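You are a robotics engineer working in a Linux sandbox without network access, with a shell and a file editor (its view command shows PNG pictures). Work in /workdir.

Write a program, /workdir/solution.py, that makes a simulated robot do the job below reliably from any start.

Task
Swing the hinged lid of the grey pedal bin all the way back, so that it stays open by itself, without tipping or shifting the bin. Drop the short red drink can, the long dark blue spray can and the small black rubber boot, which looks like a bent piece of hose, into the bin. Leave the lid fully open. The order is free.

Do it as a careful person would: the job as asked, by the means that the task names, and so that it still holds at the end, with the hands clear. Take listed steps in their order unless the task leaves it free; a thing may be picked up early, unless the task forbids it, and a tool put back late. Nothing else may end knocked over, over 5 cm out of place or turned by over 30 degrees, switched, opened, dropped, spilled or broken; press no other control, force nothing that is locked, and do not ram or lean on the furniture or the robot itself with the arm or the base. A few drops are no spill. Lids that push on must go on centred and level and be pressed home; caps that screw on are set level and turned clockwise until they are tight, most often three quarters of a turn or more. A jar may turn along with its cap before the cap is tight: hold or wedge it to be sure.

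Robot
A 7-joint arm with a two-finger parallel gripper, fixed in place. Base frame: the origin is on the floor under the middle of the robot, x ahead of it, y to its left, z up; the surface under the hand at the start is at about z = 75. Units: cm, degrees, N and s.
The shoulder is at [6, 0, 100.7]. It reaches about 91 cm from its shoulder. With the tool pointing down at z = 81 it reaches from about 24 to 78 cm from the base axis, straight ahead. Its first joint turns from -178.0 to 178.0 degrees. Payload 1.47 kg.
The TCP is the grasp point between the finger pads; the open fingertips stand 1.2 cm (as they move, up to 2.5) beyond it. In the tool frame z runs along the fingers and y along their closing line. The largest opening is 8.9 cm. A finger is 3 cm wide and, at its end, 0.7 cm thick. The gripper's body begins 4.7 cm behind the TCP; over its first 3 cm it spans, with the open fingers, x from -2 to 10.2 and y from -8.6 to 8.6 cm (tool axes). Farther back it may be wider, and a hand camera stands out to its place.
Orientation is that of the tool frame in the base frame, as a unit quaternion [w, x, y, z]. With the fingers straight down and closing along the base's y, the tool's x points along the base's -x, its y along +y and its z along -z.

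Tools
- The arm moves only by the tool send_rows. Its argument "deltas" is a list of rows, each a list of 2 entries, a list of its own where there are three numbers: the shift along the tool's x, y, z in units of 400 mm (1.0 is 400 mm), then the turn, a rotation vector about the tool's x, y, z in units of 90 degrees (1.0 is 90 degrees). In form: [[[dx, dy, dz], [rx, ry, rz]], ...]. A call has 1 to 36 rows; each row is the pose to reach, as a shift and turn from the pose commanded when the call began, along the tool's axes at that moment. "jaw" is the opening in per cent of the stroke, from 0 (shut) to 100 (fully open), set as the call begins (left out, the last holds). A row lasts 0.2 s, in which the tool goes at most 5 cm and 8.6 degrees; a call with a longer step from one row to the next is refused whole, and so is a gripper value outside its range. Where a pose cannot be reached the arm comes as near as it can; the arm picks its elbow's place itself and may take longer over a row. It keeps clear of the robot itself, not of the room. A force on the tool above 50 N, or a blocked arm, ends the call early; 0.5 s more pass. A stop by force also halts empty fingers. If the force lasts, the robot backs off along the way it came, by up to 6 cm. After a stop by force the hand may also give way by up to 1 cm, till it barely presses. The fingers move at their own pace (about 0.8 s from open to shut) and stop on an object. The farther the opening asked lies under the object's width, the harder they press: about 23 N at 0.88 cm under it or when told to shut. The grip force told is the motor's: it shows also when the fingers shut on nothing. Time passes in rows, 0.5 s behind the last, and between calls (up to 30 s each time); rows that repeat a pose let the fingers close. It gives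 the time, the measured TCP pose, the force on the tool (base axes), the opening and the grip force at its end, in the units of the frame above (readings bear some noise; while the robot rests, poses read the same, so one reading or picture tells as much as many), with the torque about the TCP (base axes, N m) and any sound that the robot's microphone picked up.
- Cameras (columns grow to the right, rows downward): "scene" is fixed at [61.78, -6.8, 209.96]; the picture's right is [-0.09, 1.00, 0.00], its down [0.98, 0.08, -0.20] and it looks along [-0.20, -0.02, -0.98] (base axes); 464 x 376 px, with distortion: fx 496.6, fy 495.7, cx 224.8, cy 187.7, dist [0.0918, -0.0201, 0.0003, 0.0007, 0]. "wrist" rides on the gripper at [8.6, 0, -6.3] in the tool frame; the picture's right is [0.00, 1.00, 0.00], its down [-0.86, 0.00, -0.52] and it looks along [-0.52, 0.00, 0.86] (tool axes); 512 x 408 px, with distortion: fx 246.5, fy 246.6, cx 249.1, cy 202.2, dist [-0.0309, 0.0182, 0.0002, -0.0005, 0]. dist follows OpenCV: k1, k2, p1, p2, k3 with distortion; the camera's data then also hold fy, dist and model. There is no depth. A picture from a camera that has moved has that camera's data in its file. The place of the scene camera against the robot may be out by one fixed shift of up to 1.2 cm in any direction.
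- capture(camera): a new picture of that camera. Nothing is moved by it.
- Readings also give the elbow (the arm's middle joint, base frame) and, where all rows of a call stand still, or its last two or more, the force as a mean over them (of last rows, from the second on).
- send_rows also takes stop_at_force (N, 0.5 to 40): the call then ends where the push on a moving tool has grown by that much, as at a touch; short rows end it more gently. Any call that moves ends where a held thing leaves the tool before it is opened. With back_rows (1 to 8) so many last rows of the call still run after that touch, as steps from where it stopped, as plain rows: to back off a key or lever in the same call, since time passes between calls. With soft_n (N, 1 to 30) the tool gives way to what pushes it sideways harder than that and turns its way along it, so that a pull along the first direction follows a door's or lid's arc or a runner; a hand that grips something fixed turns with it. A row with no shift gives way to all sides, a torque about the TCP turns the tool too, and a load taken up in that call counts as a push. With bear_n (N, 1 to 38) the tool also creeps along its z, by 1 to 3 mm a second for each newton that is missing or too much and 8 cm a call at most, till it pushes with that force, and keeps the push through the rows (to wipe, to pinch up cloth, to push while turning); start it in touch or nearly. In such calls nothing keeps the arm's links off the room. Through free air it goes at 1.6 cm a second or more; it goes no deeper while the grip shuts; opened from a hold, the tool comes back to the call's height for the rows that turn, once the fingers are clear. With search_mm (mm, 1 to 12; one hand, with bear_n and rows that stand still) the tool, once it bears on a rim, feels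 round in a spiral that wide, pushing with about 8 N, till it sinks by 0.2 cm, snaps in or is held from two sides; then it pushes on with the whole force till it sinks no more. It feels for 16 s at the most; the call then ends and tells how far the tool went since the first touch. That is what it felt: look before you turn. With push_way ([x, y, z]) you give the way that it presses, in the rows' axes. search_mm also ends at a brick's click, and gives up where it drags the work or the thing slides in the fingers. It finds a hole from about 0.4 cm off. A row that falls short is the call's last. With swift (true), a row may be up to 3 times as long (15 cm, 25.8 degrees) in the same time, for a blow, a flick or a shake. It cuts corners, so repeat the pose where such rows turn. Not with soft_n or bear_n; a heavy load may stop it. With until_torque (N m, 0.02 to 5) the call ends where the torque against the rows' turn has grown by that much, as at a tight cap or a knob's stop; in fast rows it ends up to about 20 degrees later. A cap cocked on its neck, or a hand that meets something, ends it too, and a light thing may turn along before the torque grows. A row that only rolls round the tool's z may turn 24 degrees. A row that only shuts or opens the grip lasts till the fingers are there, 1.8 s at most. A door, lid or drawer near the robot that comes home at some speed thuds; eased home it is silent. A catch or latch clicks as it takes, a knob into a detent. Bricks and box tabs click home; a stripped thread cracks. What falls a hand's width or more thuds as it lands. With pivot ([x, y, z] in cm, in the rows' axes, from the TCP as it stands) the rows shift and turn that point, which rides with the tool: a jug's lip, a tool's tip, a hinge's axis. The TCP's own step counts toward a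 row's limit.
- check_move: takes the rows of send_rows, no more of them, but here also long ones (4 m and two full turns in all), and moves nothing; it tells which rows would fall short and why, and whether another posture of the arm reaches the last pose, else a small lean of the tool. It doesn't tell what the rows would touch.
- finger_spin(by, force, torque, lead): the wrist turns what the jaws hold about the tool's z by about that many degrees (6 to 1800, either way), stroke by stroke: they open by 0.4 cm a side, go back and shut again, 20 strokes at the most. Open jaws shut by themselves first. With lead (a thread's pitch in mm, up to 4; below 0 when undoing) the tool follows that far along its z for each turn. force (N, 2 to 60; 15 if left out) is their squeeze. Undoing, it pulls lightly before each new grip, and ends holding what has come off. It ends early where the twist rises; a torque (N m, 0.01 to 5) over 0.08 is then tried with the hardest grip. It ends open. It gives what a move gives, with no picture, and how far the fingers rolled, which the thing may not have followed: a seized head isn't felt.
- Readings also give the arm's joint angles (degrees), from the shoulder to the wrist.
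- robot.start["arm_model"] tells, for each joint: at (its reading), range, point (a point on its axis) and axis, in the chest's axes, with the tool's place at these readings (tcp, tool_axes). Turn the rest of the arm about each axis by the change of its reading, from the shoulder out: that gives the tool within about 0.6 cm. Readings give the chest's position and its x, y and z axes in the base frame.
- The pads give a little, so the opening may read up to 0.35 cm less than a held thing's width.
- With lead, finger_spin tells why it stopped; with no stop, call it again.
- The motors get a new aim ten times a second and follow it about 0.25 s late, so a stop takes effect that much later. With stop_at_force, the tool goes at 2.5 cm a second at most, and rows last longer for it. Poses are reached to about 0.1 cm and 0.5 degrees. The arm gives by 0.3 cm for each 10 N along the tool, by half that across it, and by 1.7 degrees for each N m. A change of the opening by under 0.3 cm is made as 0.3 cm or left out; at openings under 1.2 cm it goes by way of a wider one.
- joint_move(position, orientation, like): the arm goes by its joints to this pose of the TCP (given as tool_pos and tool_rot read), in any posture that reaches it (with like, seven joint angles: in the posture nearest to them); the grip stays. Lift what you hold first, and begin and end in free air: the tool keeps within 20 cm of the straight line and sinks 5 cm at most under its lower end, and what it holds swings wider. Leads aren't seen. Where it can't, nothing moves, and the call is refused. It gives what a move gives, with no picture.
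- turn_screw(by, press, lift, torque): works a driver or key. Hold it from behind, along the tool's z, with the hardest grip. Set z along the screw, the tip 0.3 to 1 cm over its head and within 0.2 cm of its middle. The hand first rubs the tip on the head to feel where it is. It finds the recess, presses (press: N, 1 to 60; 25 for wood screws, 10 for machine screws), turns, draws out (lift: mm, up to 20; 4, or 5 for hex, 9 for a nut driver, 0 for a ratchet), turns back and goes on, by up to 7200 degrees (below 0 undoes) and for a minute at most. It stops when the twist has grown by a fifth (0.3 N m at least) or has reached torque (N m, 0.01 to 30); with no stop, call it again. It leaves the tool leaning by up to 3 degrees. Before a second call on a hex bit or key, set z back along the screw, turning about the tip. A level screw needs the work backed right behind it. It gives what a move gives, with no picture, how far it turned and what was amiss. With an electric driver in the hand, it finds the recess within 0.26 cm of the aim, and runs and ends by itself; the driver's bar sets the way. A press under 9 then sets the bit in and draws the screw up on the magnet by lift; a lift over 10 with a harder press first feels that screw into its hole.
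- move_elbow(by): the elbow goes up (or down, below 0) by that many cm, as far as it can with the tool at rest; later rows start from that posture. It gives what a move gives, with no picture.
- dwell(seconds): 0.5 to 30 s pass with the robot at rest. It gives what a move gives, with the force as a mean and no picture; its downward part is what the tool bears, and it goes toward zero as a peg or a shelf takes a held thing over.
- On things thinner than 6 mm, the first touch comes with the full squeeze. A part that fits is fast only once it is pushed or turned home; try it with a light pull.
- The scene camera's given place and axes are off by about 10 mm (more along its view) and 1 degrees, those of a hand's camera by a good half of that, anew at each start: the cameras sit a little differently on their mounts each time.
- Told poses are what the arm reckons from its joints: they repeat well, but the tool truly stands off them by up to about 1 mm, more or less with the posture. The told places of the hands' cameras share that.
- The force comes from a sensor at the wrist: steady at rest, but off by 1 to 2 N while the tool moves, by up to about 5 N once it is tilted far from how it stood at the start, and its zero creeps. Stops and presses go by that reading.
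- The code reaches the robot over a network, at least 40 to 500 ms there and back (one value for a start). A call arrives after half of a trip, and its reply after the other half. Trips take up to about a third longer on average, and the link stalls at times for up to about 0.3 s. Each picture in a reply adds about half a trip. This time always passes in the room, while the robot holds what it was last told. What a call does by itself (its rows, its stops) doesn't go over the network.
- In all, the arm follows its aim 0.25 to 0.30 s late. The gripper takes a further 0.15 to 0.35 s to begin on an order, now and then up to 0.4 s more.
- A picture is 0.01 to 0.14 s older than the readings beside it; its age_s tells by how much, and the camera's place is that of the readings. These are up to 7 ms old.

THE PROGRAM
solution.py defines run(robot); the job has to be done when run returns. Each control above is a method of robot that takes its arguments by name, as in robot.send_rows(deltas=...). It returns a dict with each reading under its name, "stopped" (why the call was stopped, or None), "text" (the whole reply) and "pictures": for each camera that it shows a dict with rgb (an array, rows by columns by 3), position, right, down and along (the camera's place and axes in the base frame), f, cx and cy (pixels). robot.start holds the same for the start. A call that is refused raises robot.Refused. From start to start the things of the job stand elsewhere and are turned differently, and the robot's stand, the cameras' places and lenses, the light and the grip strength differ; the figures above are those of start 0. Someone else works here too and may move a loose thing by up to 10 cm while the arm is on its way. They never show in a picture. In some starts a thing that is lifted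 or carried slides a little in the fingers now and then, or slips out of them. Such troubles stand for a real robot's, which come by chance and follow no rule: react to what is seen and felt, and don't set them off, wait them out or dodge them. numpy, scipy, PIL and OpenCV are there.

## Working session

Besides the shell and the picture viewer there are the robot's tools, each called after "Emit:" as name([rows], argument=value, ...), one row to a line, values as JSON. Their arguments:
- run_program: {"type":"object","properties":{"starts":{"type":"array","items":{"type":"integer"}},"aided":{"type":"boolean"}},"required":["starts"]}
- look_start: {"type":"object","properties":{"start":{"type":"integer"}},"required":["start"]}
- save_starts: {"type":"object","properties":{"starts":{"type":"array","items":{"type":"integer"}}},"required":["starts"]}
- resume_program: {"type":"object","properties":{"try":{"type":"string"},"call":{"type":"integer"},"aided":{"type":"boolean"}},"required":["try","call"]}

Start 0 reads:
clock: 0.0
tool_pos: [43.01, -5.49, 122.98]
tool_rot: [0.001, 0.001, 1.0, 0.0]
force: [0.0, 0.0, 0.0]
ft_torque: [0.0, 0.0, 0.0]
finger_gap: 8.89
grasp_force: 0.0
joint angles: [95.7, -44.4, -50.6, 81.4, -40.2, 123.1, -150.1]
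elbow: [11.8, -17.6, 124.0]
chest position: [-0.0, -0.01, 100.71]
chest axes: [[1.0, 0.0, 0.0], [0.0, 1.0, 0.0], [0.0, 0.0, 1.0]]
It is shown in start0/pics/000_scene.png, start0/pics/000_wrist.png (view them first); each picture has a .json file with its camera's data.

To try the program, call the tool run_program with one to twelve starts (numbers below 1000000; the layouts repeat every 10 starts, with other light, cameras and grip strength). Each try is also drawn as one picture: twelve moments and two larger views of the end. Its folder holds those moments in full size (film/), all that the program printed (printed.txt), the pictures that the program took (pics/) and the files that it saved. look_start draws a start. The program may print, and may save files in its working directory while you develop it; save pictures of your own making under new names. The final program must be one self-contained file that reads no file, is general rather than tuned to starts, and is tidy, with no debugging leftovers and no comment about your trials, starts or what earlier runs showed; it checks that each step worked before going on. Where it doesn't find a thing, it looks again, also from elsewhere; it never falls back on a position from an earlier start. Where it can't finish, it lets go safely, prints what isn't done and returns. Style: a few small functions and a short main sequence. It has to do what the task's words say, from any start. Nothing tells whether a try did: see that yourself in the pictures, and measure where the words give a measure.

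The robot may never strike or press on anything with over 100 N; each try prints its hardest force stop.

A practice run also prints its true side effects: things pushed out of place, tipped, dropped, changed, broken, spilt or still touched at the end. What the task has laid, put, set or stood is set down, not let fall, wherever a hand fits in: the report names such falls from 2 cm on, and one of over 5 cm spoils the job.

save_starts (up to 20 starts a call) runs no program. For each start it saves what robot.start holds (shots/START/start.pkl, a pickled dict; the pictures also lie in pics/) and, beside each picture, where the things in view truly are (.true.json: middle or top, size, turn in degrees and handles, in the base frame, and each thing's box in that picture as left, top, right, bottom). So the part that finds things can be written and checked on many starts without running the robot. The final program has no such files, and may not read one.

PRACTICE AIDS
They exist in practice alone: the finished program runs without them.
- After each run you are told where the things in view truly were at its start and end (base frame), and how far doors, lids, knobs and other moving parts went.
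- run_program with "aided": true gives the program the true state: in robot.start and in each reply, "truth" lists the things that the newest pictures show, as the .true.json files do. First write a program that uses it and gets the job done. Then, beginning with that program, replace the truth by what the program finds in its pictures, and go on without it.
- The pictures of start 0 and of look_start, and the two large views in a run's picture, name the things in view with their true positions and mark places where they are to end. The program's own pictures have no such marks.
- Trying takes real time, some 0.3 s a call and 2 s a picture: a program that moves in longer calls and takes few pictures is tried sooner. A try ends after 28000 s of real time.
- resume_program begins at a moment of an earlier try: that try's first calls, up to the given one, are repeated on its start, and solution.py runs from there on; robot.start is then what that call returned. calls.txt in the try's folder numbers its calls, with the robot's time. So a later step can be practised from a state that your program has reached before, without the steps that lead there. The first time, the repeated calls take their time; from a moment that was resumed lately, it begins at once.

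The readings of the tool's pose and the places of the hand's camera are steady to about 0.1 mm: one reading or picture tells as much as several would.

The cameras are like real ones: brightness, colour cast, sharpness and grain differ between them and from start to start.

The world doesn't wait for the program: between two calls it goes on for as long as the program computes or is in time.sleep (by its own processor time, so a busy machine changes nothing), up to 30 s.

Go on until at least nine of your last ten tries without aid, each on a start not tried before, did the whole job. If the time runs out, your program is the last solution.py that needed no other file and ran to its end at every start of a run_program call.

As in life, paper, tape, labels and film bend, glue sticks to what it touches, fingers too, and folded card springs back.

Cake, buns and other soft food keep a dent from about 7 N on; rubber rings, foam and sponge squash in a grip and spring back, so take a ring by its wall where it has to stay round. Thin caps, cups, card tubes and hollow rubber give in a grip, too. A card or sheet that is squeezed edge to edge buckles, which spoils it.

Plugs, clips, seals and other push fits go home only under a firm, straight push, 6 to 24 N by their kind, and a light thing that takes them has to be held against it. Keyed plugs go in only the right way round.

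```bash
cd /workdir && ls -laR . | head -50 && cat start0/pics/*.json; nproc; python3 -c "import cv2, scipy, numpy; print(cv2.__version__, scipy.__version__, numpy.__version__)"; pip list 2>/dev/null
```

```text
.:
total 16
drwxr-xr-x  4 agent agent 4096 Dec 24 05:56 .
drwxr-xr-x 22 root  root  4096 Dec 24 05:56 ..
drwxr-xr-x  2 agent agent 4096 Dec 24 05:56 pics
drwxr-xr-x  3 agent agent 4096 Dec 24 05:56 start0

./pics:
total 8
drwxr-xr-x 2 agent agent 4096 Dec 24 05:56 .
drwxr-xr-x 4 agent agent 4096 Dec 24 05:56 ..

./start0:
total 12
drwxr-xr-x 3 agent agent 4096 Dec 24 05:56 .
drwxr-xr-x 4 agent agent 4096 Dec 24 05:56 ..
drwxr-xr-x 2 agent agent 4096 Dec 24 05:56 pics

./start0/pics:
total 568
drwxr-xr-x 2 agent agent   4096 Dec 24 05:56 .
drwxr-xr-x 3 agent agent   4096 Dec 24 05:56 ..
-rw-r--r-- 1 agent agent    271 Jan  1  1970 000_scene.json
-rw-r--r-- 1 agent agent 257493 Jan  1  1970 000_scene.png
-rw-r--r-- 1 agent agent    268 Jan  1  1970 000_wrist.json
-rw-r--r-- 1 agent agent 306225 Jan  1  1970 000_wrist.png
{"position": [61.78, -6.8, 209.96], "right": [-0.086, 0.9963, 0.0], "down": [0.9754, 0.0842, -0.2036], "along": [-0.2029, -0.0175, -0.979], "f": 496.6, "cx": 224.8, "cy": 187.7, "fy": 495.7, "dist": [0.0918, -0.0201, 0.0003, 0.0007, 0], "model": "radial", "age_s": 0.039}{"position": [34.36, -5.46, 129.32], "right": [-0.0009, 1.0, -0.0], "down": [0.855, 0.0008, 0.5186], "along": [0.5186, 0.0004, -0.855], "f": 246.5, "cx": 249.1, "cy": 202.2, "fy": 246.6, "dist": [-0.0309, 0.0182, 0.0002, -0.0005, 0], "model": "radial", "age_s": 0.047}2
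4.12.0 1.16.1 2.3.5
```

View /workdir/start0/pics/000_scene.png

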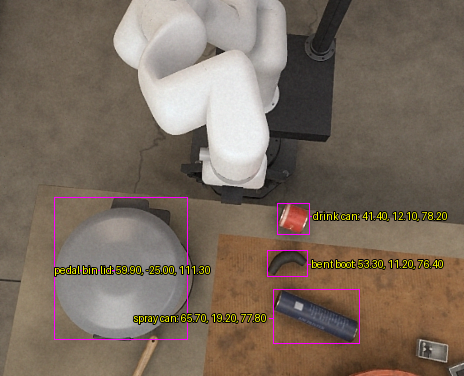

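View /workdir/start0/pics/000_wrist.png

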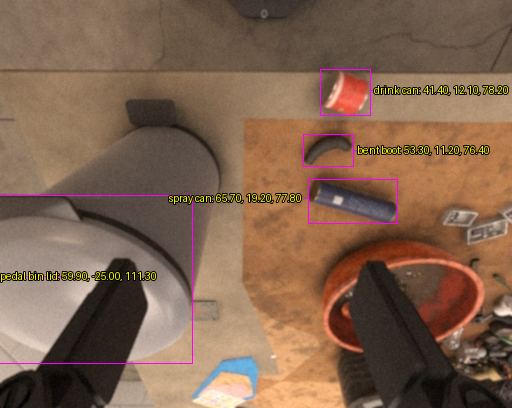

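Emit:
save_starts(starts=[0,1,2,3,4,5,6,7,8,9,10,11,12,13,14,15,16,17,18,19])

```text
shots/0: start.pkl, pics/000_scene.true.json, pics/000_wrist.true.json
shots/1: start.pkl, pics/000_scene.true.json, pics/000_wrist.true.json
shots/2: start.pkl, pics/000_scene.true.json, pics/000_wrist.true.json
shots/3: start.pkl, pics/000_scene.true.json, pics/000_wrist.true.json
shots/4: start.pkl, pics/000_scene.true.json, pics/000_wrist.true.json
shots/5: start.pkl, pics/000_scene.true.json, pics/000_wrist.true.json
shots/6: start.pkl, pics/000_scene.true.json, pics/000_wrist.true.json
shots/7: start.pkl, pics/000_scene.true.json, pics/000_wrist.true.json
shots/8: start.pkl, pics/000_scene.true.json, pics/000_wrist.true.json
shots/9: start.pkl, pics/000_scene.true.json, pics/000_wrist.true.json
shots/10: start.pkl, pics/000_scene.true.json, pics/000_wrist.true.json
shots/11: start.pkl, pics/000_scene.true.json, pics/000_wrist.true.json
shots/12: start.pkl, pics/000_scene.true.json, pics/000_wrist.true.json
shots/13: start.pkl, pics/000_scene.true.json, pics/000_wrist.true.json
shots/14: start.pkl, pics/000_scene.true.json, pics/000_wrist.true.json
shots/15: start.pkl, pics/000_scene.true.json, pics/000_wrist.true.json
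shots/16: start.pkl, pics/000_scene.true.json, pics/000_wrist.true.json
shots/17: start.pkl, pics/000_scene.true.json, pics/000_wrist.true.json
shots/18: start.pkl, pics/000_scene.true.json, pics/000_wrist.true.json
shots/19: start.pkl, pics/000_scene.true.json, pics/000_wrist.true.json
```

```bash
cd /workdir && ls shots/0 shots/0/pics && cat shots/0/pics/*.true.json && python3 -c "
import pickle, pprint
d=pickle.load(open('shots/0/start.pkl','rb'))
for k,v in d.items():
    if k=='pictures':
        for c,p in v.items():
            print(c,{a:(b.shape if a=='rgb' else b) for a,b in p.items()})
    else: print(k, v)
"
```

```text
shots/0:
pics
start.pkl

shots/0/pics:
000_scene.json
000_scene.png
000_scene.true.json
000_wrist.json
000_wrist.png
000_wrist.true.json
{"time_s": 0.0, "things": [{"name": "pedal bin lid", "centre": [59.9, -25.0, 111.3], "handles": [[46.3, -25.0, 110.1]], "moves": "turns", "axis": [0.0, 1.0, 0.0], "pivot": [72.5, -25.0, 109.9], "now": -0.0, "shut_open": [0.0, 94.0], "box": [54, 197, 187, 339]}, {"name": "drink can", "centre": [41.4, 12.1, 78.2], "size": [6.6, 6.3, 6.5], "yaw": 74.0, "tilt": 0, "foot_top_z": [75.0, 81.5], "box": [277, 203, 309, 234]}, {"name": "bent boot", "centre": [53.3, 11.2, 76.4], "size": [10.5, 5.9, 3.2], "yaw": 128.0, "tilt": 11, "foot_top_z": [74.0, 78.7], "box": [267, 250, 307, 276]}, {"name": "spray can", "centre": [65.7, 19.2, 77.8], "size": [20.6, 5.5, 5.7], "yaw": 73.0, "tilt": 0, "foot_top_z": [75.0, 80.7], "box": [273, 289, 359, 343]}]}{"time_s": 0.0, "things": [{"name": "pedal bin lid", "centre": [59.9, -25.0, 111.3], "handles": [[46.3, -25.0, 110.1]], "moves": "turns", "axis": [0.0, 1.0, 0.0], "pivot": [72.5, -25.0, 109.9], "now": -0.0, "shut_open": [0.0, 94.0], "box": [-18, 195, 192, 363]}, {"name": "drink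 can", "centre": [41.4, 12.1, 78.2], "size": [6.6, 6.3, 6.5], "yaw": 74.0, "tilt": 0, "foot_top_z": [75.0, 81.5], "box": [320, 69, 370, 115]}, {"name": "bent boot", "centre": [53.3, 11.2, 76.4], "size": [10.5, 5.9, 3.2], "yaw": 128.0, "tilt": 11, "foot_top_z": [74.0, 78.7], "box": [303, 134, 353, 166]}, {"name": "spray can", "centre": [65.7, 19.2, 77.8], "size": [20.6, 5.5, 5.7], "yaw": 73.0, "tilt": 0, "foot_top_z": [75.0, 80.7], "box": [308, 179, 397, 223]}]}stopped None
text clock: 0.0
tool_pos: [43.01, -5.49, 122.98]
tool_rot: [0.001, 0.001, 1.0, 0.0]
force: [0.0, 0.0, 0.0]
ft_torque: [0.0, 0.0, 0.0]
finger_gap: 8.89
grasp_force: 0.0
joint angles: [95.7, -44.4, -50.6, 81.4, -40.2, 123.1, -150.1]
elbow: [11.8, -17.6, 124.0]
chest position: [-0.0, -0.01, 100.71]
chest axes: [[1.0, 0.0, 0.0], [0.0, 1.0, 0.0], [0.0, 0.0, 1.0]]
clock 0.0
tool_pos [43.01, -5.49, 122.98]
tool_rot [0.001, 0.001, 1.0, 0.0]
force [0.0, 0.0, 0.0]
ft_torque [0.0, 0.0, 0.0]
finger_gap 8.89
grasp_force 0.0
joint angles [95.7, -44.4, -50.6, 81.4, -40.2, 123.1, -150.1]
elbow [11.8, -17.6, 124.0]
chest position [-0.0, -0.01, 100.71]
chest axes [[1.0, 0.0, 0.0], [0.0, 1.0, 0.0], [0.0, 0.0, 1.0]]
scene {'position': array([ 61.78,  -6.8 , 209.96]), 'right': array([-0.086 ,  0.9963,  0.    ]), 'down': array([ 0.9754,  0.0842, -0.2036]), 'along': array([-0.2029, -0.0175, -0.979 ]), 'f': 496.6, 'cx': 224.8, 'cy': 187.7, 'fy': 495.7, 'dist': array([ 0.0918, -0.0201,  0.0003,  0.0007,  0.    ]), 'model': 'radial', 'age_s': 0.039, 'rgb': (376, 464, 3)}
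wrist {'position': array([ 34.36,  -5.46, 129.32]), 'right': array([-9.e-04,  1.e+00, -0.e+00]), 'down': array([8.550e-01, 8.000e-04, 5.186e-01]), 'along': array([ 5.186e-01,  4.000e-04, -8.550e-01]), 'f': 246.5, 'cx': 249.1, 'cy': 202.2, 'fy': 246.6, 'dist': array([-0.0309,  0.0182,  0.0002, -0.0005,  0.    ]), 'model': 'radial', 'age_s': 0.047, 'rgb': (408, 512, 3)}
arm_model {'at': [95.69, -44.38, -50.58, 81.35, -40.24, 123.06, -150.05], 'range': [[-175.0, 175.0], [-116.0, 118.0], [-175.0, 175.0], [-3.0, 181.0], [-175.0, 175.0], [-95.0, 178.0], [-175.0, 175.0]], 'point': [[6.0, 0.0, 0.0], [6.0, 0.0, 0.0], [8.03, -20.39, 20.94], [11.83, -17.62, 23.27], [36.38, -9.26, 46.95], [36.38, -9.26, 46.95], [42.99, -5.48, 37.26]], 'axis': [[0.0, 0.0, 1.0], [-0.9951, -0.0992, 0.0], [0.0694, -0.6959, 0.7147], [-0.6866, 0.4864, 0.5403], [0.7259, 0.4176, 0.5465], [-0.4982, 0.8671, -0.0009], [0.0014, -0.0002, -1.0]], 'slides': [False, False, False, False, False, False, False], 'tcp': [43.01, -5.48, 22.28], 'tool_axes': [[-1.0, 0.0012, -0.0014], [0.0012, 1.0, -0.0002], [0.0014, -0.0002, -1.0]]}
```

```bash
cd /workdir && mkdir -p tmp && cat > tmp/mont.py <<'E'
import pickle, numpy as np, cv2, sys
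def mont(cam, ids, out, cols=4):
    ims=[]
    for i in ids:
        d=pickle.load(open(f'shots/{i}/start.pkl','rb'))
        im=np.array(d['pictures'][cam]['rgb'])[:,:,::-1].copy()
        im=cv2.resize(im,(480,385))
        cv2.putText(im,str(i),(5,25),0,0.9,(0,255,255),2)
        ims.append(im)
    while len(ims)%cols: ims.append(np.zeros_like(ims[0]))
    cv2.imwrite(out,np.vstack([np.hstack(ims[i:i+cols]) for i in range(0,len(ims),cols)]))
mont('scene',range(10),'tmp/scene_a.png')
mont('wrist',range(10),'tmp/wrist_a.png')
mont('scene',range(10,20),'tmp/scene_b.png')
mont('wrist',range(10,20),'tmp/wrist_b.png')
E
python3 tmp/mont.py
```

```text
(no output)
```

View /workdir/tmp/scene_a.png

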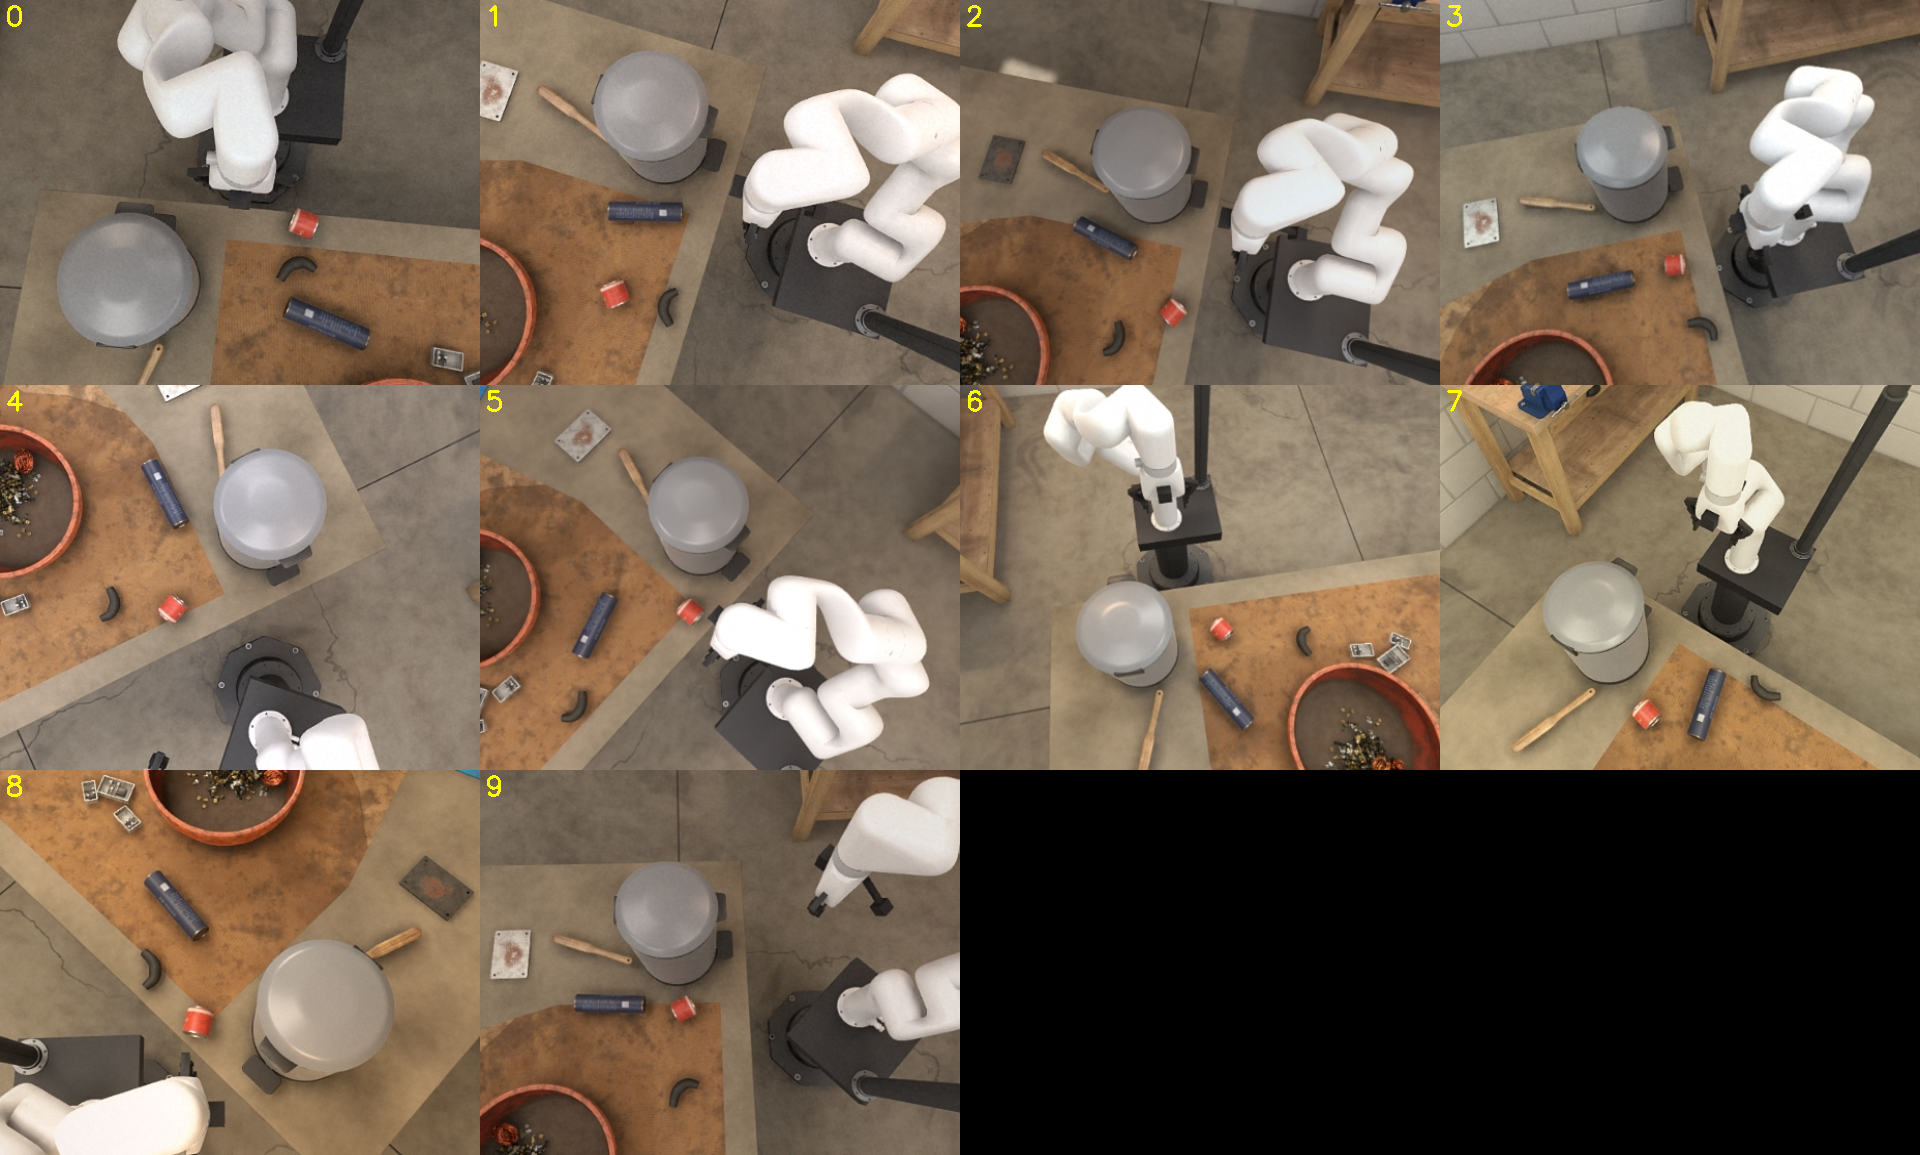

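View /workdir/tmp/wrist_a.png

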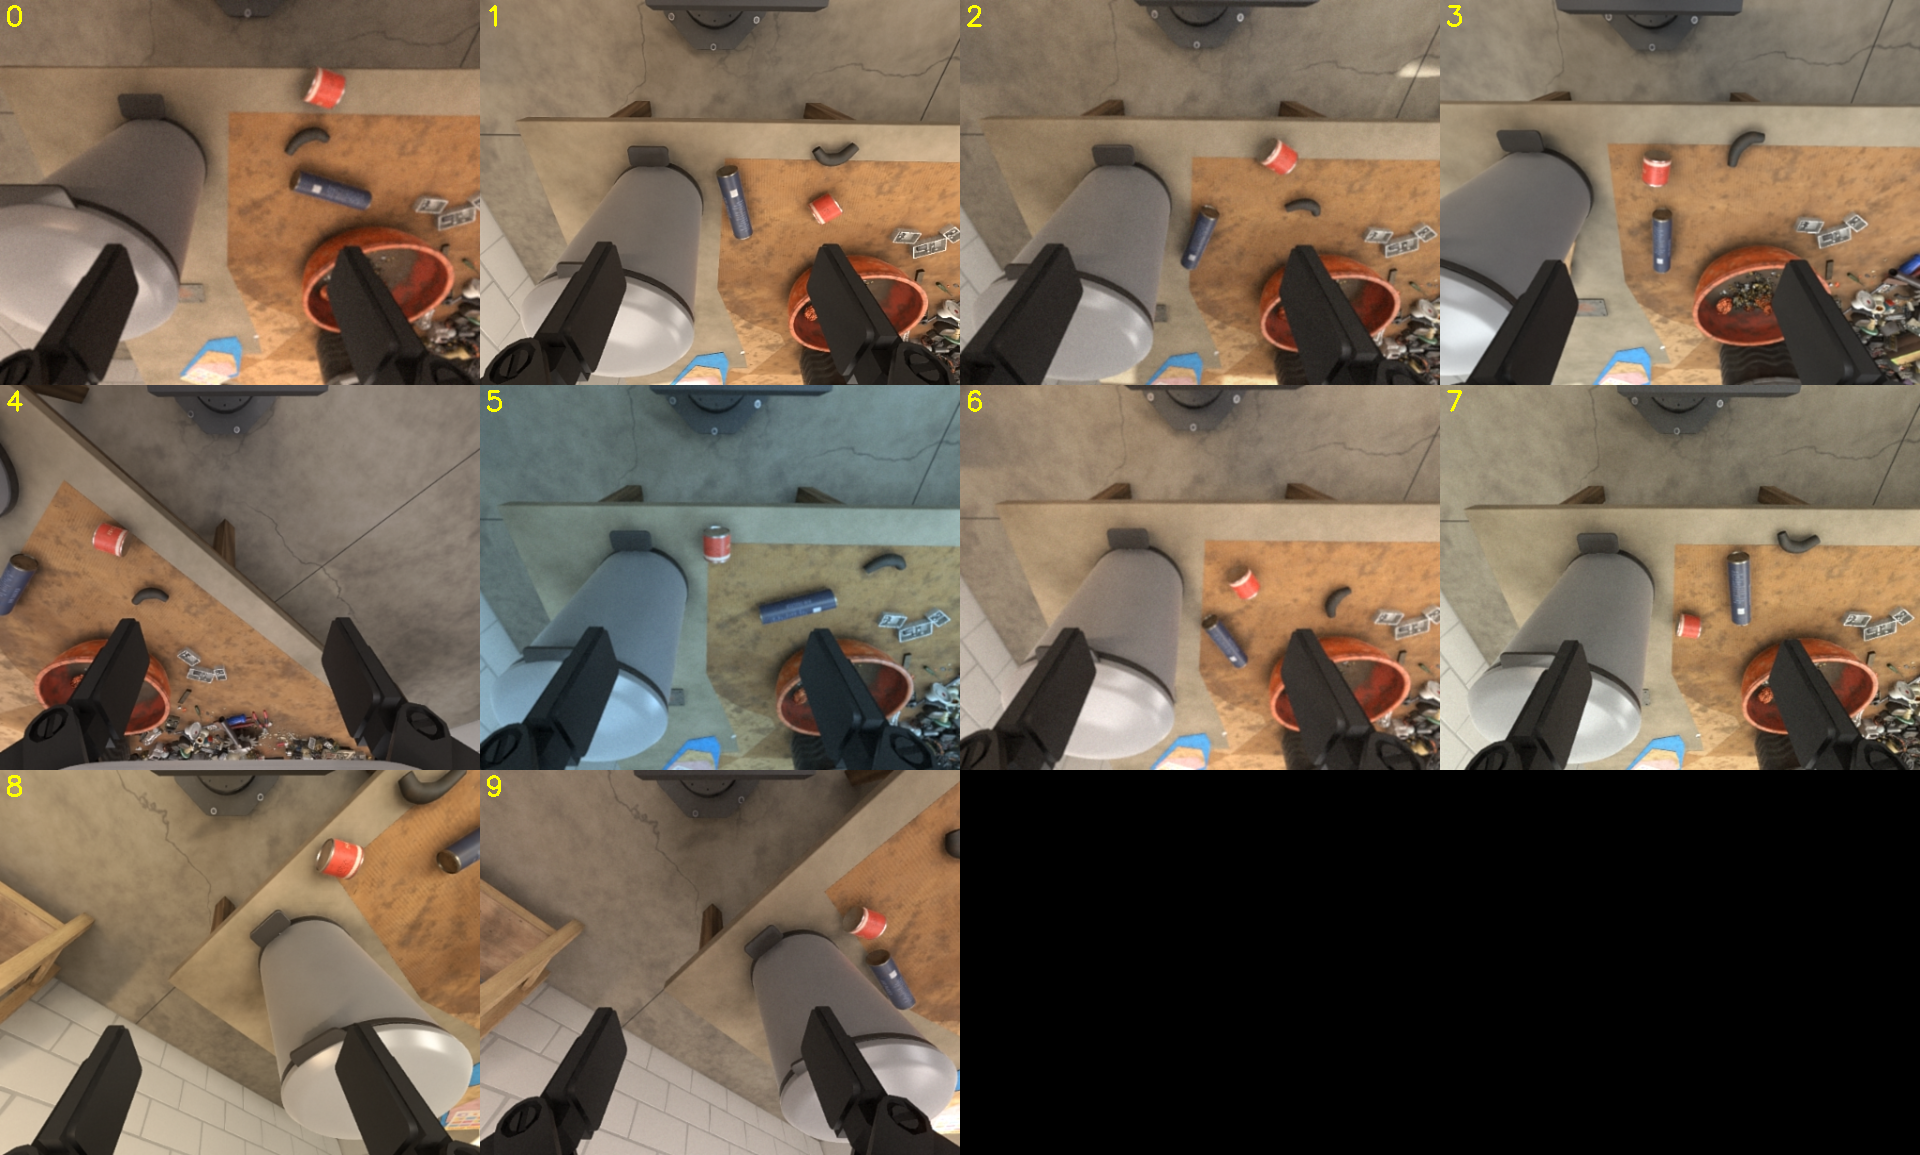

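```bash
cd /workdir && python3 -c "
import json,pickle
for i in range(20):
    d=pickle.load(open(f'shots/{i}/start.pkl','rb'))
    print(i,d['tool_pos'],d['tool_rot'],d['chest position'],d['pictures']['scene']['position'],d['pictures']['scene']['rgb'].shape,d['pictures']['wrist']['rgb'].shape, d['pictures']['wrist']['f'])
    T={}
    for c in ['scene','wrist']:
        for t in json.load(open(f'shots/{i}/pics/000_{c}.true.json'))['things']: T[t['name']]=t
    for t in T.values():
        t.pop('box'); t.pop('moves',0)
        print('    ',*[f'{v}' for k,v in t.items()])
"
```

```text
0 [43.01, -5.49, 122.98] [0.001, 0.001, 1.0, 0.0] [-0.0, -0.01, 100.71] [ 61.78  -6.8  209.96] (376, 464, 3) (408, 512, 3) 246.5
     pedal bin lid [59.9, -25.0, 111.3] [[46.3, -25.0, 110.1]] [0.0, 1.0, 0.0] [72.5, -25.0, 109.9] -0.0 [0.0, 94.0]
     drink can [41.4, 12.1, 78.2] [6.6, 6.3, 6.5] 74.0 0 [75.0, 81.5]
     bent boot [53.3, 11.2, 76.4] [10.5, 5.9, 3.2] 128.0 11 [74.0, 78.7]
     spray can [65.7, 19.2, 77.8] [20.6, 5.5, 5.7] 73.0 0 [75.0, 80.7]
1 [32.67, 0.44, 122.97] [-0.001, 0.0, 1.0, 0.001] [-0.01, 0.0, 100.7] [ 38.66  10.93 209.41] (376, 464, 3) (408, 512, 3) 246.5
     pedal bin lid [59.9, -15.0, 111.3] [[46.3, -15.0, 110.1]] [0.0, 1.0, 0.0] [72.5, -15.0, 109.9] -0.0 [0.0, 94.0]
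     drink can [59.8, 30.4, 78.2] [6.6, 6.3, 6.5] 129.0 0 [75.0, 81.5]
     bent boot [44.6, 29.9, 76.4] [10.5, 5.9, 3.2] -68.0 11 [74.0, 78.7]
     spray can [58.9, 6.2, 77.8] [20.6, 5.5, 5.7] 16.0 0 [75.0, 80.7]
2 [32.6, -2.16, 122.96] [0.0, 0.0, 1.0, 0.0] [0.02, 0.01, 100.68] [ 39.46  14.68 207.19] (376, 464, 3) (408, 512, 3) 246.5
     pedal bin lid [59.9, -20.0, 111.3] [[46.3, -20.0, 110.1]] [0.0, 1.0, 0.0] [72.5, -20.0, 109.9] -0.0 [0.0, 94.0]
     drink can [45.4, 18.0, 78.2] [6.6, 6.3, 6.5] 58.0 0 [75.0, 81.5]
     bent boot [61.2, 28.7, 76.4] [10.5, 5.9, 3.2] 95.0 11 [74.0, 78.7]
     spray can [71.3, 0.0, 77.8] [20.6, 5.5, 5.7] 164.0 0 [75.0, 80.7]
3 [31.29, 8.53, 122.94] [0.0, 0.0, 1.0, 0.0] [0.0, -0.0, 100.7] [ 52.32  24.55 204.55] (376, 464, 3) (408, 512, 3) 246.5
     pedal bin lid [54.9, -25.0, 111.3] [[41.3, -25.0, 110.1]] [0.0, 1.0, 0.0] [67.5, -25.0, 109.9] -0.0 [0.0, 94.0]
     drink can [46.9, 4.8, 78.2] [6.6, 6.3, 6.5] -8.0 0 [75.0, 81.5]
     bent boot [42.6, 25.6, 76.4] [10.5, 5.9, 3.2] 153.0 11 [74.0, 78.7]
     spray can [71.0, 5.7, 77.8] [20.6, 5.5, 5.7] 178.0 0 [75.0, 80.7]
4 [32.49, 3.38, 122.93] [0.0, 0.0, 1.0, 0.0] [-0.0, -0.0, 100.7] [ 30.32 -34.64 206.61] (376, 464, 3) (408, 512, 3) 246.5Traceback (most recent call last):
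  File "<string>", line 10, in <module>
    t.pop('box'); t.pop('moves',0)
    ~~~~~^^^^^^^
KeyError: 'box'
```

```bash
cd /workdir && python3 -c "
import json,pickle
for i in range(20):
    d=pickle.load(open(f'shots/{i}/start.pkl','rb'))
    print(i,d['tool_pos'],d['tool_rot'],d['joint angles'],d['pictures']['scene']['position'], d['pictures']['scene']['f'],d['pictures']['wrist']['f'])
    T={}
    for c in ['wrist','scene']:
        for t in json.load(open(f'shots/{i}/pics/000_{c}.true.json'))['things']: T[t['name']]=t
    for t in T.values():
        t.pop('box',0); t.pop('moves',0)
        print('    ',*[f'{v}' for k,v in t.items()])
"
```

```text
0 [43.01, -5.49, 122.98] [0.001, 0.001, 1.0, 0.0] [95.7, -44.4, -50.6, 81.4, -40.2, 123.1, -150.1] [ 61.78  -6.8  209.96] 496.6 246.5
     pedal bin lid [59.9, -25.0, 111.3] [[46.3, -25.0, 110.1]] [0.0, 1.0, 0.0] [72.5, -25.0, 109.9] -0.0 [0.0, 94.0]
     drink can [41.4, 12.1, 78.2] [6.6, 6.3, 6.5] 74.0 0 [75.0, 81.5]
     bent boot [53.3, 11.2, 76.4] [10.5, 5.9, 3.2] 128.0 11 [74.0, 78.7]
     spray can [65.7, 19.2, 77.8] [20.6, 5.5, 5.7] 73.0 0 [75.0, 80.7]
1 [32.67, 0.44, 122.97] [-0.001, 0.0, 1.0, 0.001] [77.5, -46.4, -32.0, 97.9, -26.4, 120.9, -140.1] [ 38.66  10.93 209.41] 446.5 246.5
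     pedal bin lid [59.9, -15.0, 111.3] [[46.3, -15.0, 110.1]] [0.0, 1.0, 0.0] [72.5, -15.0, 109.9] -0.0 [0.0, 94.0]
     drink can [59.8, 30.4, 78.2] [6.6, 6.3, 6.5] 129.0 0 [75.0, 81.5]
     bent boot [44.6, 29.9, 76.4] [10.5, 5.9, 3.2] -68.0 11 [74.0, 78.7]
     spray can [58.9, 6.2, 77.8] [20.6, 5.5, 5.7] 16.0 0 [75.0, 80.7]
2 [32.6, -2.16, 122.96] [0.0, 0.0, 1.0, 0.0] [86.3, -53.1, -32.5, 96.6, -32.5, 126.9, -135.6] [ 39.46  14.68 207.19] 384.9 246.5
     pedal bin lid [59.9, -20.0, 111.3] [[46.3, -20.0, 110.1]] [0.0, 1.0, 0.0] [72.5, -20.0, 109.9] -0.0 [0.0, 94.0]
     drink can [45.4, 18.0, 78.2] [6.6, 6.3, 6.5] 58.0 0 [75.0, 81.5]
     bent boot [61.2, 28.7, 76.4] [10.5, 5.9, 3.2] 95.0 11 [74.0, 78.7]
     spray can [71.3, 0.0, 77.8] [20.6, 5.5, 5.7] 164.0 0 [75.0, 80.7]
3 [31.29, 8.53, 122.94] [0.0, 0.0, 1.0, 0.0] [73.4, -38.4, -26.6, 99.5, -17.9, 114.7, -135.8] [ 52.32  24.55 204.55] 368.6 246.5
     pedal bin lid [54.9, -25.0, 111.3] [[41.3, -25.0, 110.1]] [0.0, 1.0, 0.0] [67.5, -25.0, 109.9] -0.0 [0.0, 94.0]
     drink can [46.9, 4.8, 78.2] [6.6, 6.3, 6.5] -8.0 0 [75.0, 81.5]
     bent boot [42.6, 25.6, 76.4] [10.5, 5.9, 3.2] 153.0 11 [74.0, 78.7]
     spray can [71.0, 5.7, 77.8] [20.6, 5.5, 5.7] 178.0 0 [75.0, 80.7]
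4 [32.49, 3.38, 122.93] [0.0, 0.0, 1.0, 0.0] [49.6, -35.1, -21.8, 99.9, -13.4, 112.7, -153.7] [ 30.32 -34.64 206.61] 420.5 246.5
     pedal bin lid [28.2, -56.5, 111.3] [[18.6, -46.9, 110.1]] [0.71, 0.71, 0.0] [37.1, -65.4, 109.9] -0.0 [0.0, 94.0]
     drink can [44.8, -25.6, 78.2] [6.6, 6.3, 6.5] -111.0 0 [75.0, 81.5]
     bent boot [63.1, -20.9, 76.4] [10.5, 5.9, 3.2] 111.0 11 [74.0, 78.7]
     spray can [58.1, -57.2, 77.8] [20.6, 5.5, 5.7] 136.0 0 [75.0, 80.7]
5 [32.66, -0.89, 122.91] [0.0, 0.0, 1.0, 0.0] [77.0, -47.6, -32.2, 97.9, -27.6, 121.7, -141.3] [ 33.81   5.04 214.94] 426.7 246.5
     pedal bin lid [59.9, -20.0, 111.3] [[46.3, -20.0, 110.1]] [0.0, 1.0, 0.0] [72.5, -20.0, 109.9] -0.0 [0.0, 94.0]
     drink can [46.0, 0.1, 78.2] [6.6, 6.3, 6.5] -178.0 0 [75.0, 81.5]
     bent boot [52.1, 44.3, 76.4] [10.5, 5.9, 3.2] 113.0 11 [74.0, 78.7]
     spray can [64.9, 22.6, 77.8] [20.6, 5.5, 5.7] -72.0 0 [75.0, 80.7]
6 [32.67, 0.25, 122.97] [0.0, 0.0, 1.0, 0.0] [77.4, -46.6, -32.0, 98.0, -26.7, 121.0, -140.3] [ 87.88  -1.55 202.62] 343.1 246.5
     pedal bin lid [59.9, -15.0, 111.3] [[46.3, -15.0, 110.1]] [0.0, 1.0, 0.0] [72.5, -15.0, 109.9] -0.0 [0.0, 94.0]
     drink can [57.4, 13.2, 78.2] [6.6, 6.3, 6.5] 36.0 0 [75.0, 81.5]
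     bent boot [65.5, 41.4, 76.4] [10.5, 5.9, 3.2] -178.0 11 [74.0, 78.7]
     spray can [80.0, 10.3, 77.8] [20.6, 5.5, 5.7] -148.0 0 [75.0, 80.7]
7 [32.62, -2.29, 122.95] [0.0, 0.0, 1.0, 0.002] [86.1, -53.1, -32.6, 96.6, -32.5, 126.9, -135.9] [ 83.51  15.91 201.93] 376.0 246.5
     pedal bin lid [59.9, -20.0, 111.3] [[46.3, -20.0, 110.1]] [0.0, 1.0, 0.0] [72.5, -20.0, 109.9] -0.0 [0.0, 94.0]
     drink can [71.6, 2.0, 78.2] [6.6, 6.3, 6.5] 78.0 0 [75.0, 81.5]
     bent boot [45.4, 28.5, 76.4] [10.5, 5.9, 3.2] -83.0 11 [74.0, 78.7]
     spray can [59.1, 15.6, 77.8] [20.6, 5.5, 5.7] -169.0 0 [75.0, 80.7]
8 [32.62, 2.16, 122.92] [0.0, 0.0, 1.0, 0.0] [58.2, -38.0, -26.3, 99.5, -17.4, 114.5, -150.5] [ 38.92   2.78 208.18] 513.1 246.5
     pedal bin lid [56.5, 21.1, 111.3] [[46.9, 11.5, 110.1]] [-0.71, 0.71, 0.0] [65.4, 30.1, 109.9] -0.0 [0.0, 94.0]
     drink can [31.1, 23.6, 78.2] [6.6, 6.3, 6.5] -104.0 0 [75.0, 81.5]
     bent boot [18.6, 38.2, 76.4] [10.5, 5.9, 3.2] -72.0 11 [74.0, 78.7]
     spray can [25.7, 54.7, 77.8] [20.6, 5.5, 5.7] -52.0 0 [75.0, 80.7]
9 [32.63, 1.9, 122.91] [-0.001, 0.0, 1.0, 0.0] [57.7, -38.0, -26.3, 99.5, -17.4, 114.5, -151.0] [ 26.83  44.06 204.42] 392.7 246.5
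     pedal bin lid [60.0, 24.7, 111.3] [[50.4, 15.1, 110.1]] [-0.71, 0.71, 0.0] [68.9, 33.6, 109.9] -0.0 [0.0, 94.0]
     drink can [44.8, 38.0, 78.2] [6.6, 6.3, 6.5] 71.0 0 [75.0, 81.5]
     bent boot [27.9, 55.7, 76.4] [10.5, 5.9, 3.2] -82.0 11 [74.0, 78.7]
     spray can [62.2, 51.9, 77.8] [20.6, 5.5, 5.7] 41.0 0 [75.0, 80.7]
10 [42.99, -5.48, 122.93] [0.0, 0.001, 1.0, 0.0] [95.7, -44.4, -50.6, 81.4, -40.2, 123.1, -150.1] [ 61.65   4.25 209.91] 398.1 246.5
     pedal bin lid [59.9, -25.0, 111.3] [[46.3, -25.0, 110.1]] [0.0, 1.0, 0.0] [72.5, -25.0, 109.9] -0.0 [0.0, 94.0]
     drink can [41.4, 12.1, 78.2] [6.6, 6.3, 6.5] 74.0 0 [75.0, 81.5]
     bent boot [53.3, 11.2, 76.4] [10.5, 5.9, 3.2] 128.0 11 [74.0, 78.7]
     spray can [65.7, 19.2, 77.8] [20.6, 5.5, 5.7] 73.0 0 [75.0, 80.7]
11 [32.7, 0.45, 122.99] [0.001, 0.0, 1.0, -0.001] [77.5, -46.4, -31.9, 98.0, -26.6, 120.8, -140.2] [ 43.27  15.24 209.33] 403.3 246.5
     pedal bin lid [59.9, -15.0, 111.3] [[46.3, -15.0, 110.1]] [0.0, 1.0, 0.0] [72.5, -15.0, 109.9] -0.0 [0.0, 94.0]
     drink can [59.8, 30.4, 78.2] [6.6, 6.3, 6.5] 129.0 0 [75.0, 81.5]
     bent boot [44.6, 29.9, 76.4] [10.5, 5.9, 3.2] -68.0 11 [74.0, 78.7]
     spray can [58.9, 6.2, 77.8] [20.6, 5.5, 5.7] 16.0 0 [75.0, 80.7]
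12 [32.59, -2.16, 122.93] [0.0, 0.0, 1.0, 0.0] [86.4, -53.1, -32.6, 96.6, -32.6, 126.9, -135.6] [ 40.08  25.84 205.12] 353.7 246.5
     pedal bin lid [59.9, -20.0, 111.3] [[46.3, -20.0, 110.1]] [0.0, 1.0, 0.0] [72.5, -20.0, 109.9] -0.0 [0.0, 94.0]
     drink can [45.4, 18.0, 78.2] [6.6, 6.3, 6.5] 58.0 0 [75.0, 81.5]
     bent boot [61.2, 28.7, 76.4] [10.5, 5.9, 3.2] 95.0 11 [74.0, 78.7]
     spray can [71.3, 0.0, 77.8] [20.6, 5.5, 5.7] 164.0 0 [75.0, 80.7]
13 [31.3, 8.56, 122.96] [0.0, 0.0, 1.0, 0.0] [73.3, -38.3, -26.6, 99.4, -17.8, 114.7, -135.8] [ 79.41 -21.06 201.02] 387.5 246.5
     pedal bin lid [54.9, -25.0, 111.3] [[41.3, -25.0, 110.1]] [0.0, 1.0, 0.0] [67.5, -25.0, 109.9] -0.0 [0.0, 94.0]
     drink can [46.9, 4.8, 78.2] [6.6, 6.3, 6.5] -8.0 0 [75.0, 81.5]
     bent boot [42.6, 25.6, 76.4] [10.5, 5.9, 3.2] 153.0 11 [74.0, 78.7]
     spray can [71.0, 5.7, 77.8] [20.6, 5.5, 5.7] 178.0 0 [75.0, 80.7]
14 [32.52, 3.44, 123.01] [0.0, -0.001, 1.0, -0.001] [49.9, -34.9, -21.9, 99.7, -13.5, 112.8, -153.7] [ 40.27 -45.51 207.03] 363.5 246.5
     pedal bin lid [28.2, -56.5, 111.3] [[18.6, -46.9, 110.1]] [0.71, 0.71, 0.0] [37.1, -65.4, 109.9] -0.0 [0.0, 94.0]
     drink can [44.8, -25.6, 78.2] [6.6, 6.3, 6.5] -111.0 0 [75.0, 81.5]
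     bent boot [63.1, -20.9, 76.4] [10.5, 5.9, 3.2] 111.0 11 [74.0, 78.7]
     spray can [58.1, -57.2, 77.8] [20.6, 5.5, 5.7] 136.0 0 [75.0, 80.7]
15 [32.64, -0.86, 122.97] [0.0, 0.0, 1.0, 0.001] [77.1, -47.5, -32.2, 97.7, -27.4, 121.8, -141.4] [ 82.75   9.87 208.81] 427.2 246.5
     pedal bin lid [59.9, -20.0, 111.3] [[46.3, -20.0, 110.1]] [0.0, 1.0, 0.0] [72.5, -20.0, 109.9] -0.0 [0.0, 94.0]
     drink can [46.0, 0.1, 78.2] [6.6, 6.3, 6.5] -178.0 0 [75.0, 81.5]
     bent boot [52.1, 44.3, 76.4] [10.5, 5.9, 3.2] 113.0 11 [74.0, 78.7]
     spray can [64.9, 22.6, 77.8] [20.6, 5.5, 5.7] -72.0 0 [75.0, 80.7]
16 [32.7, 0.24, 122.97] [0.0, 0.0, 1.0, 0.0] [77.4, -46.6, -32.0, 97.9, -26.7, 120.9, -140.3] [ 33.24 -14.8  202.84] 350.2 246.5
     pedal bin lid [59.9, -15.0, 111.3] [[46.3, -15.0, 110.1]] [0.0, 1.0, 0.0] [72.5, -15.0, 109.9] -0.0 [0.0, 94.0]
     drink can [57.4, 13.2, 78.2] [6.6, 6.3, 6.5] 36.0 0 [75.0, 81.5]
     bent boot [65.5, 41.4, 76.4] [10.5, 5.9, 3.2] -178.0 11 [74.0, 78.7]
     spray can [80.0, 10.3, 77.8] [20.6, 5.5, 5.7] -148.0 0 [75.0, 80.7]
17 [32.63, -2.27, 122.94] [0.0, 0.001, 1.0, 0.0] [86.1, -53.0, -32.6, 96.6, -32.6, 126.9, -135.9] [ 27.58  12.63 206.83] 401.8 246.5
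     pedal bin lid [59.9, -20.0, 111.3] [[46.3, -20.0, 110.1]] [0.0, 1.0, 0.0] [72.5, -20.0, 109.9] -0.0 [0.0, 94.0]
     drink can [71.6, 2.0, 78.2] [6.6, 6.3, 6.5] 78.0 0 [75.0, 81.5]
     bent boot [45.4, 28.5, 76.4] [10.5, 5.9, 3.2] -83.0 11 [74.0, 78.7]
     spray can [59.1, 15.6, 77.8] [20.6, 5.5, 5.7] -169.0 0 [75.0, 80.7]
18 [32.64, 2.15, 122.96] [0.0, 0.0, 1.0, 0.0] [58.2, -38.0, -26.3, 99.5, -17.4, 114.5, -150.5] [ 18.4   22.54 211.12] 448.8 246.5
     pedal bin lid [56.5, 21.1, 111.3] [[46.9, 11.5, 110.1]] [-0.71, 0.71, 0.0] [65.4, 30.1, 109.9] -0.0 [0.0, 94.0]
     drink can [31.1, 23.6, 78.2] [6.6, 6.3, 6.5] -104.0 0 [75.0, 81.5]
     bent boot [18.6, 38.2, 76.4] [10.5, 5.9, 3.2] -72.0 11 [74.0, 78.7]
     spray can [25.7, 54.7, 77.8] [20.6, 5.5, 5.7] -52.0 0 [75.0, 80.7]
19 [32.67, 1.91, 122.93] [0.0, 0.0, 1.0, 0.001] [57.7, -38.0, -26.3, 99.5, -17.4, 114.5, -151.0] [ 38.88  51.87 204.79] 398.2 246.5
     pedal bin lid [60.0, 24.7, 111.3] [[50.4, 15.1, 110.1]] [-0.71, 0.71, 0.0] [68.9, 33.6, 109.9] -0.0 [0.0, 94.0]
     drink can [44.8, 38.0, 78.2] [6.6, 6.3, 6.5] 71.0 0 [75.0, 81.5]
     bent boot [27.9, 55.7, 76.4] [10.5, 5.9, 3.2] -82.0 11 [74.0, 78.7]
     spray can [62.2, 51.9, 77.8] [20.6, 5.5, 5.7] 41.0 0 [75.0, 80.7]
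```

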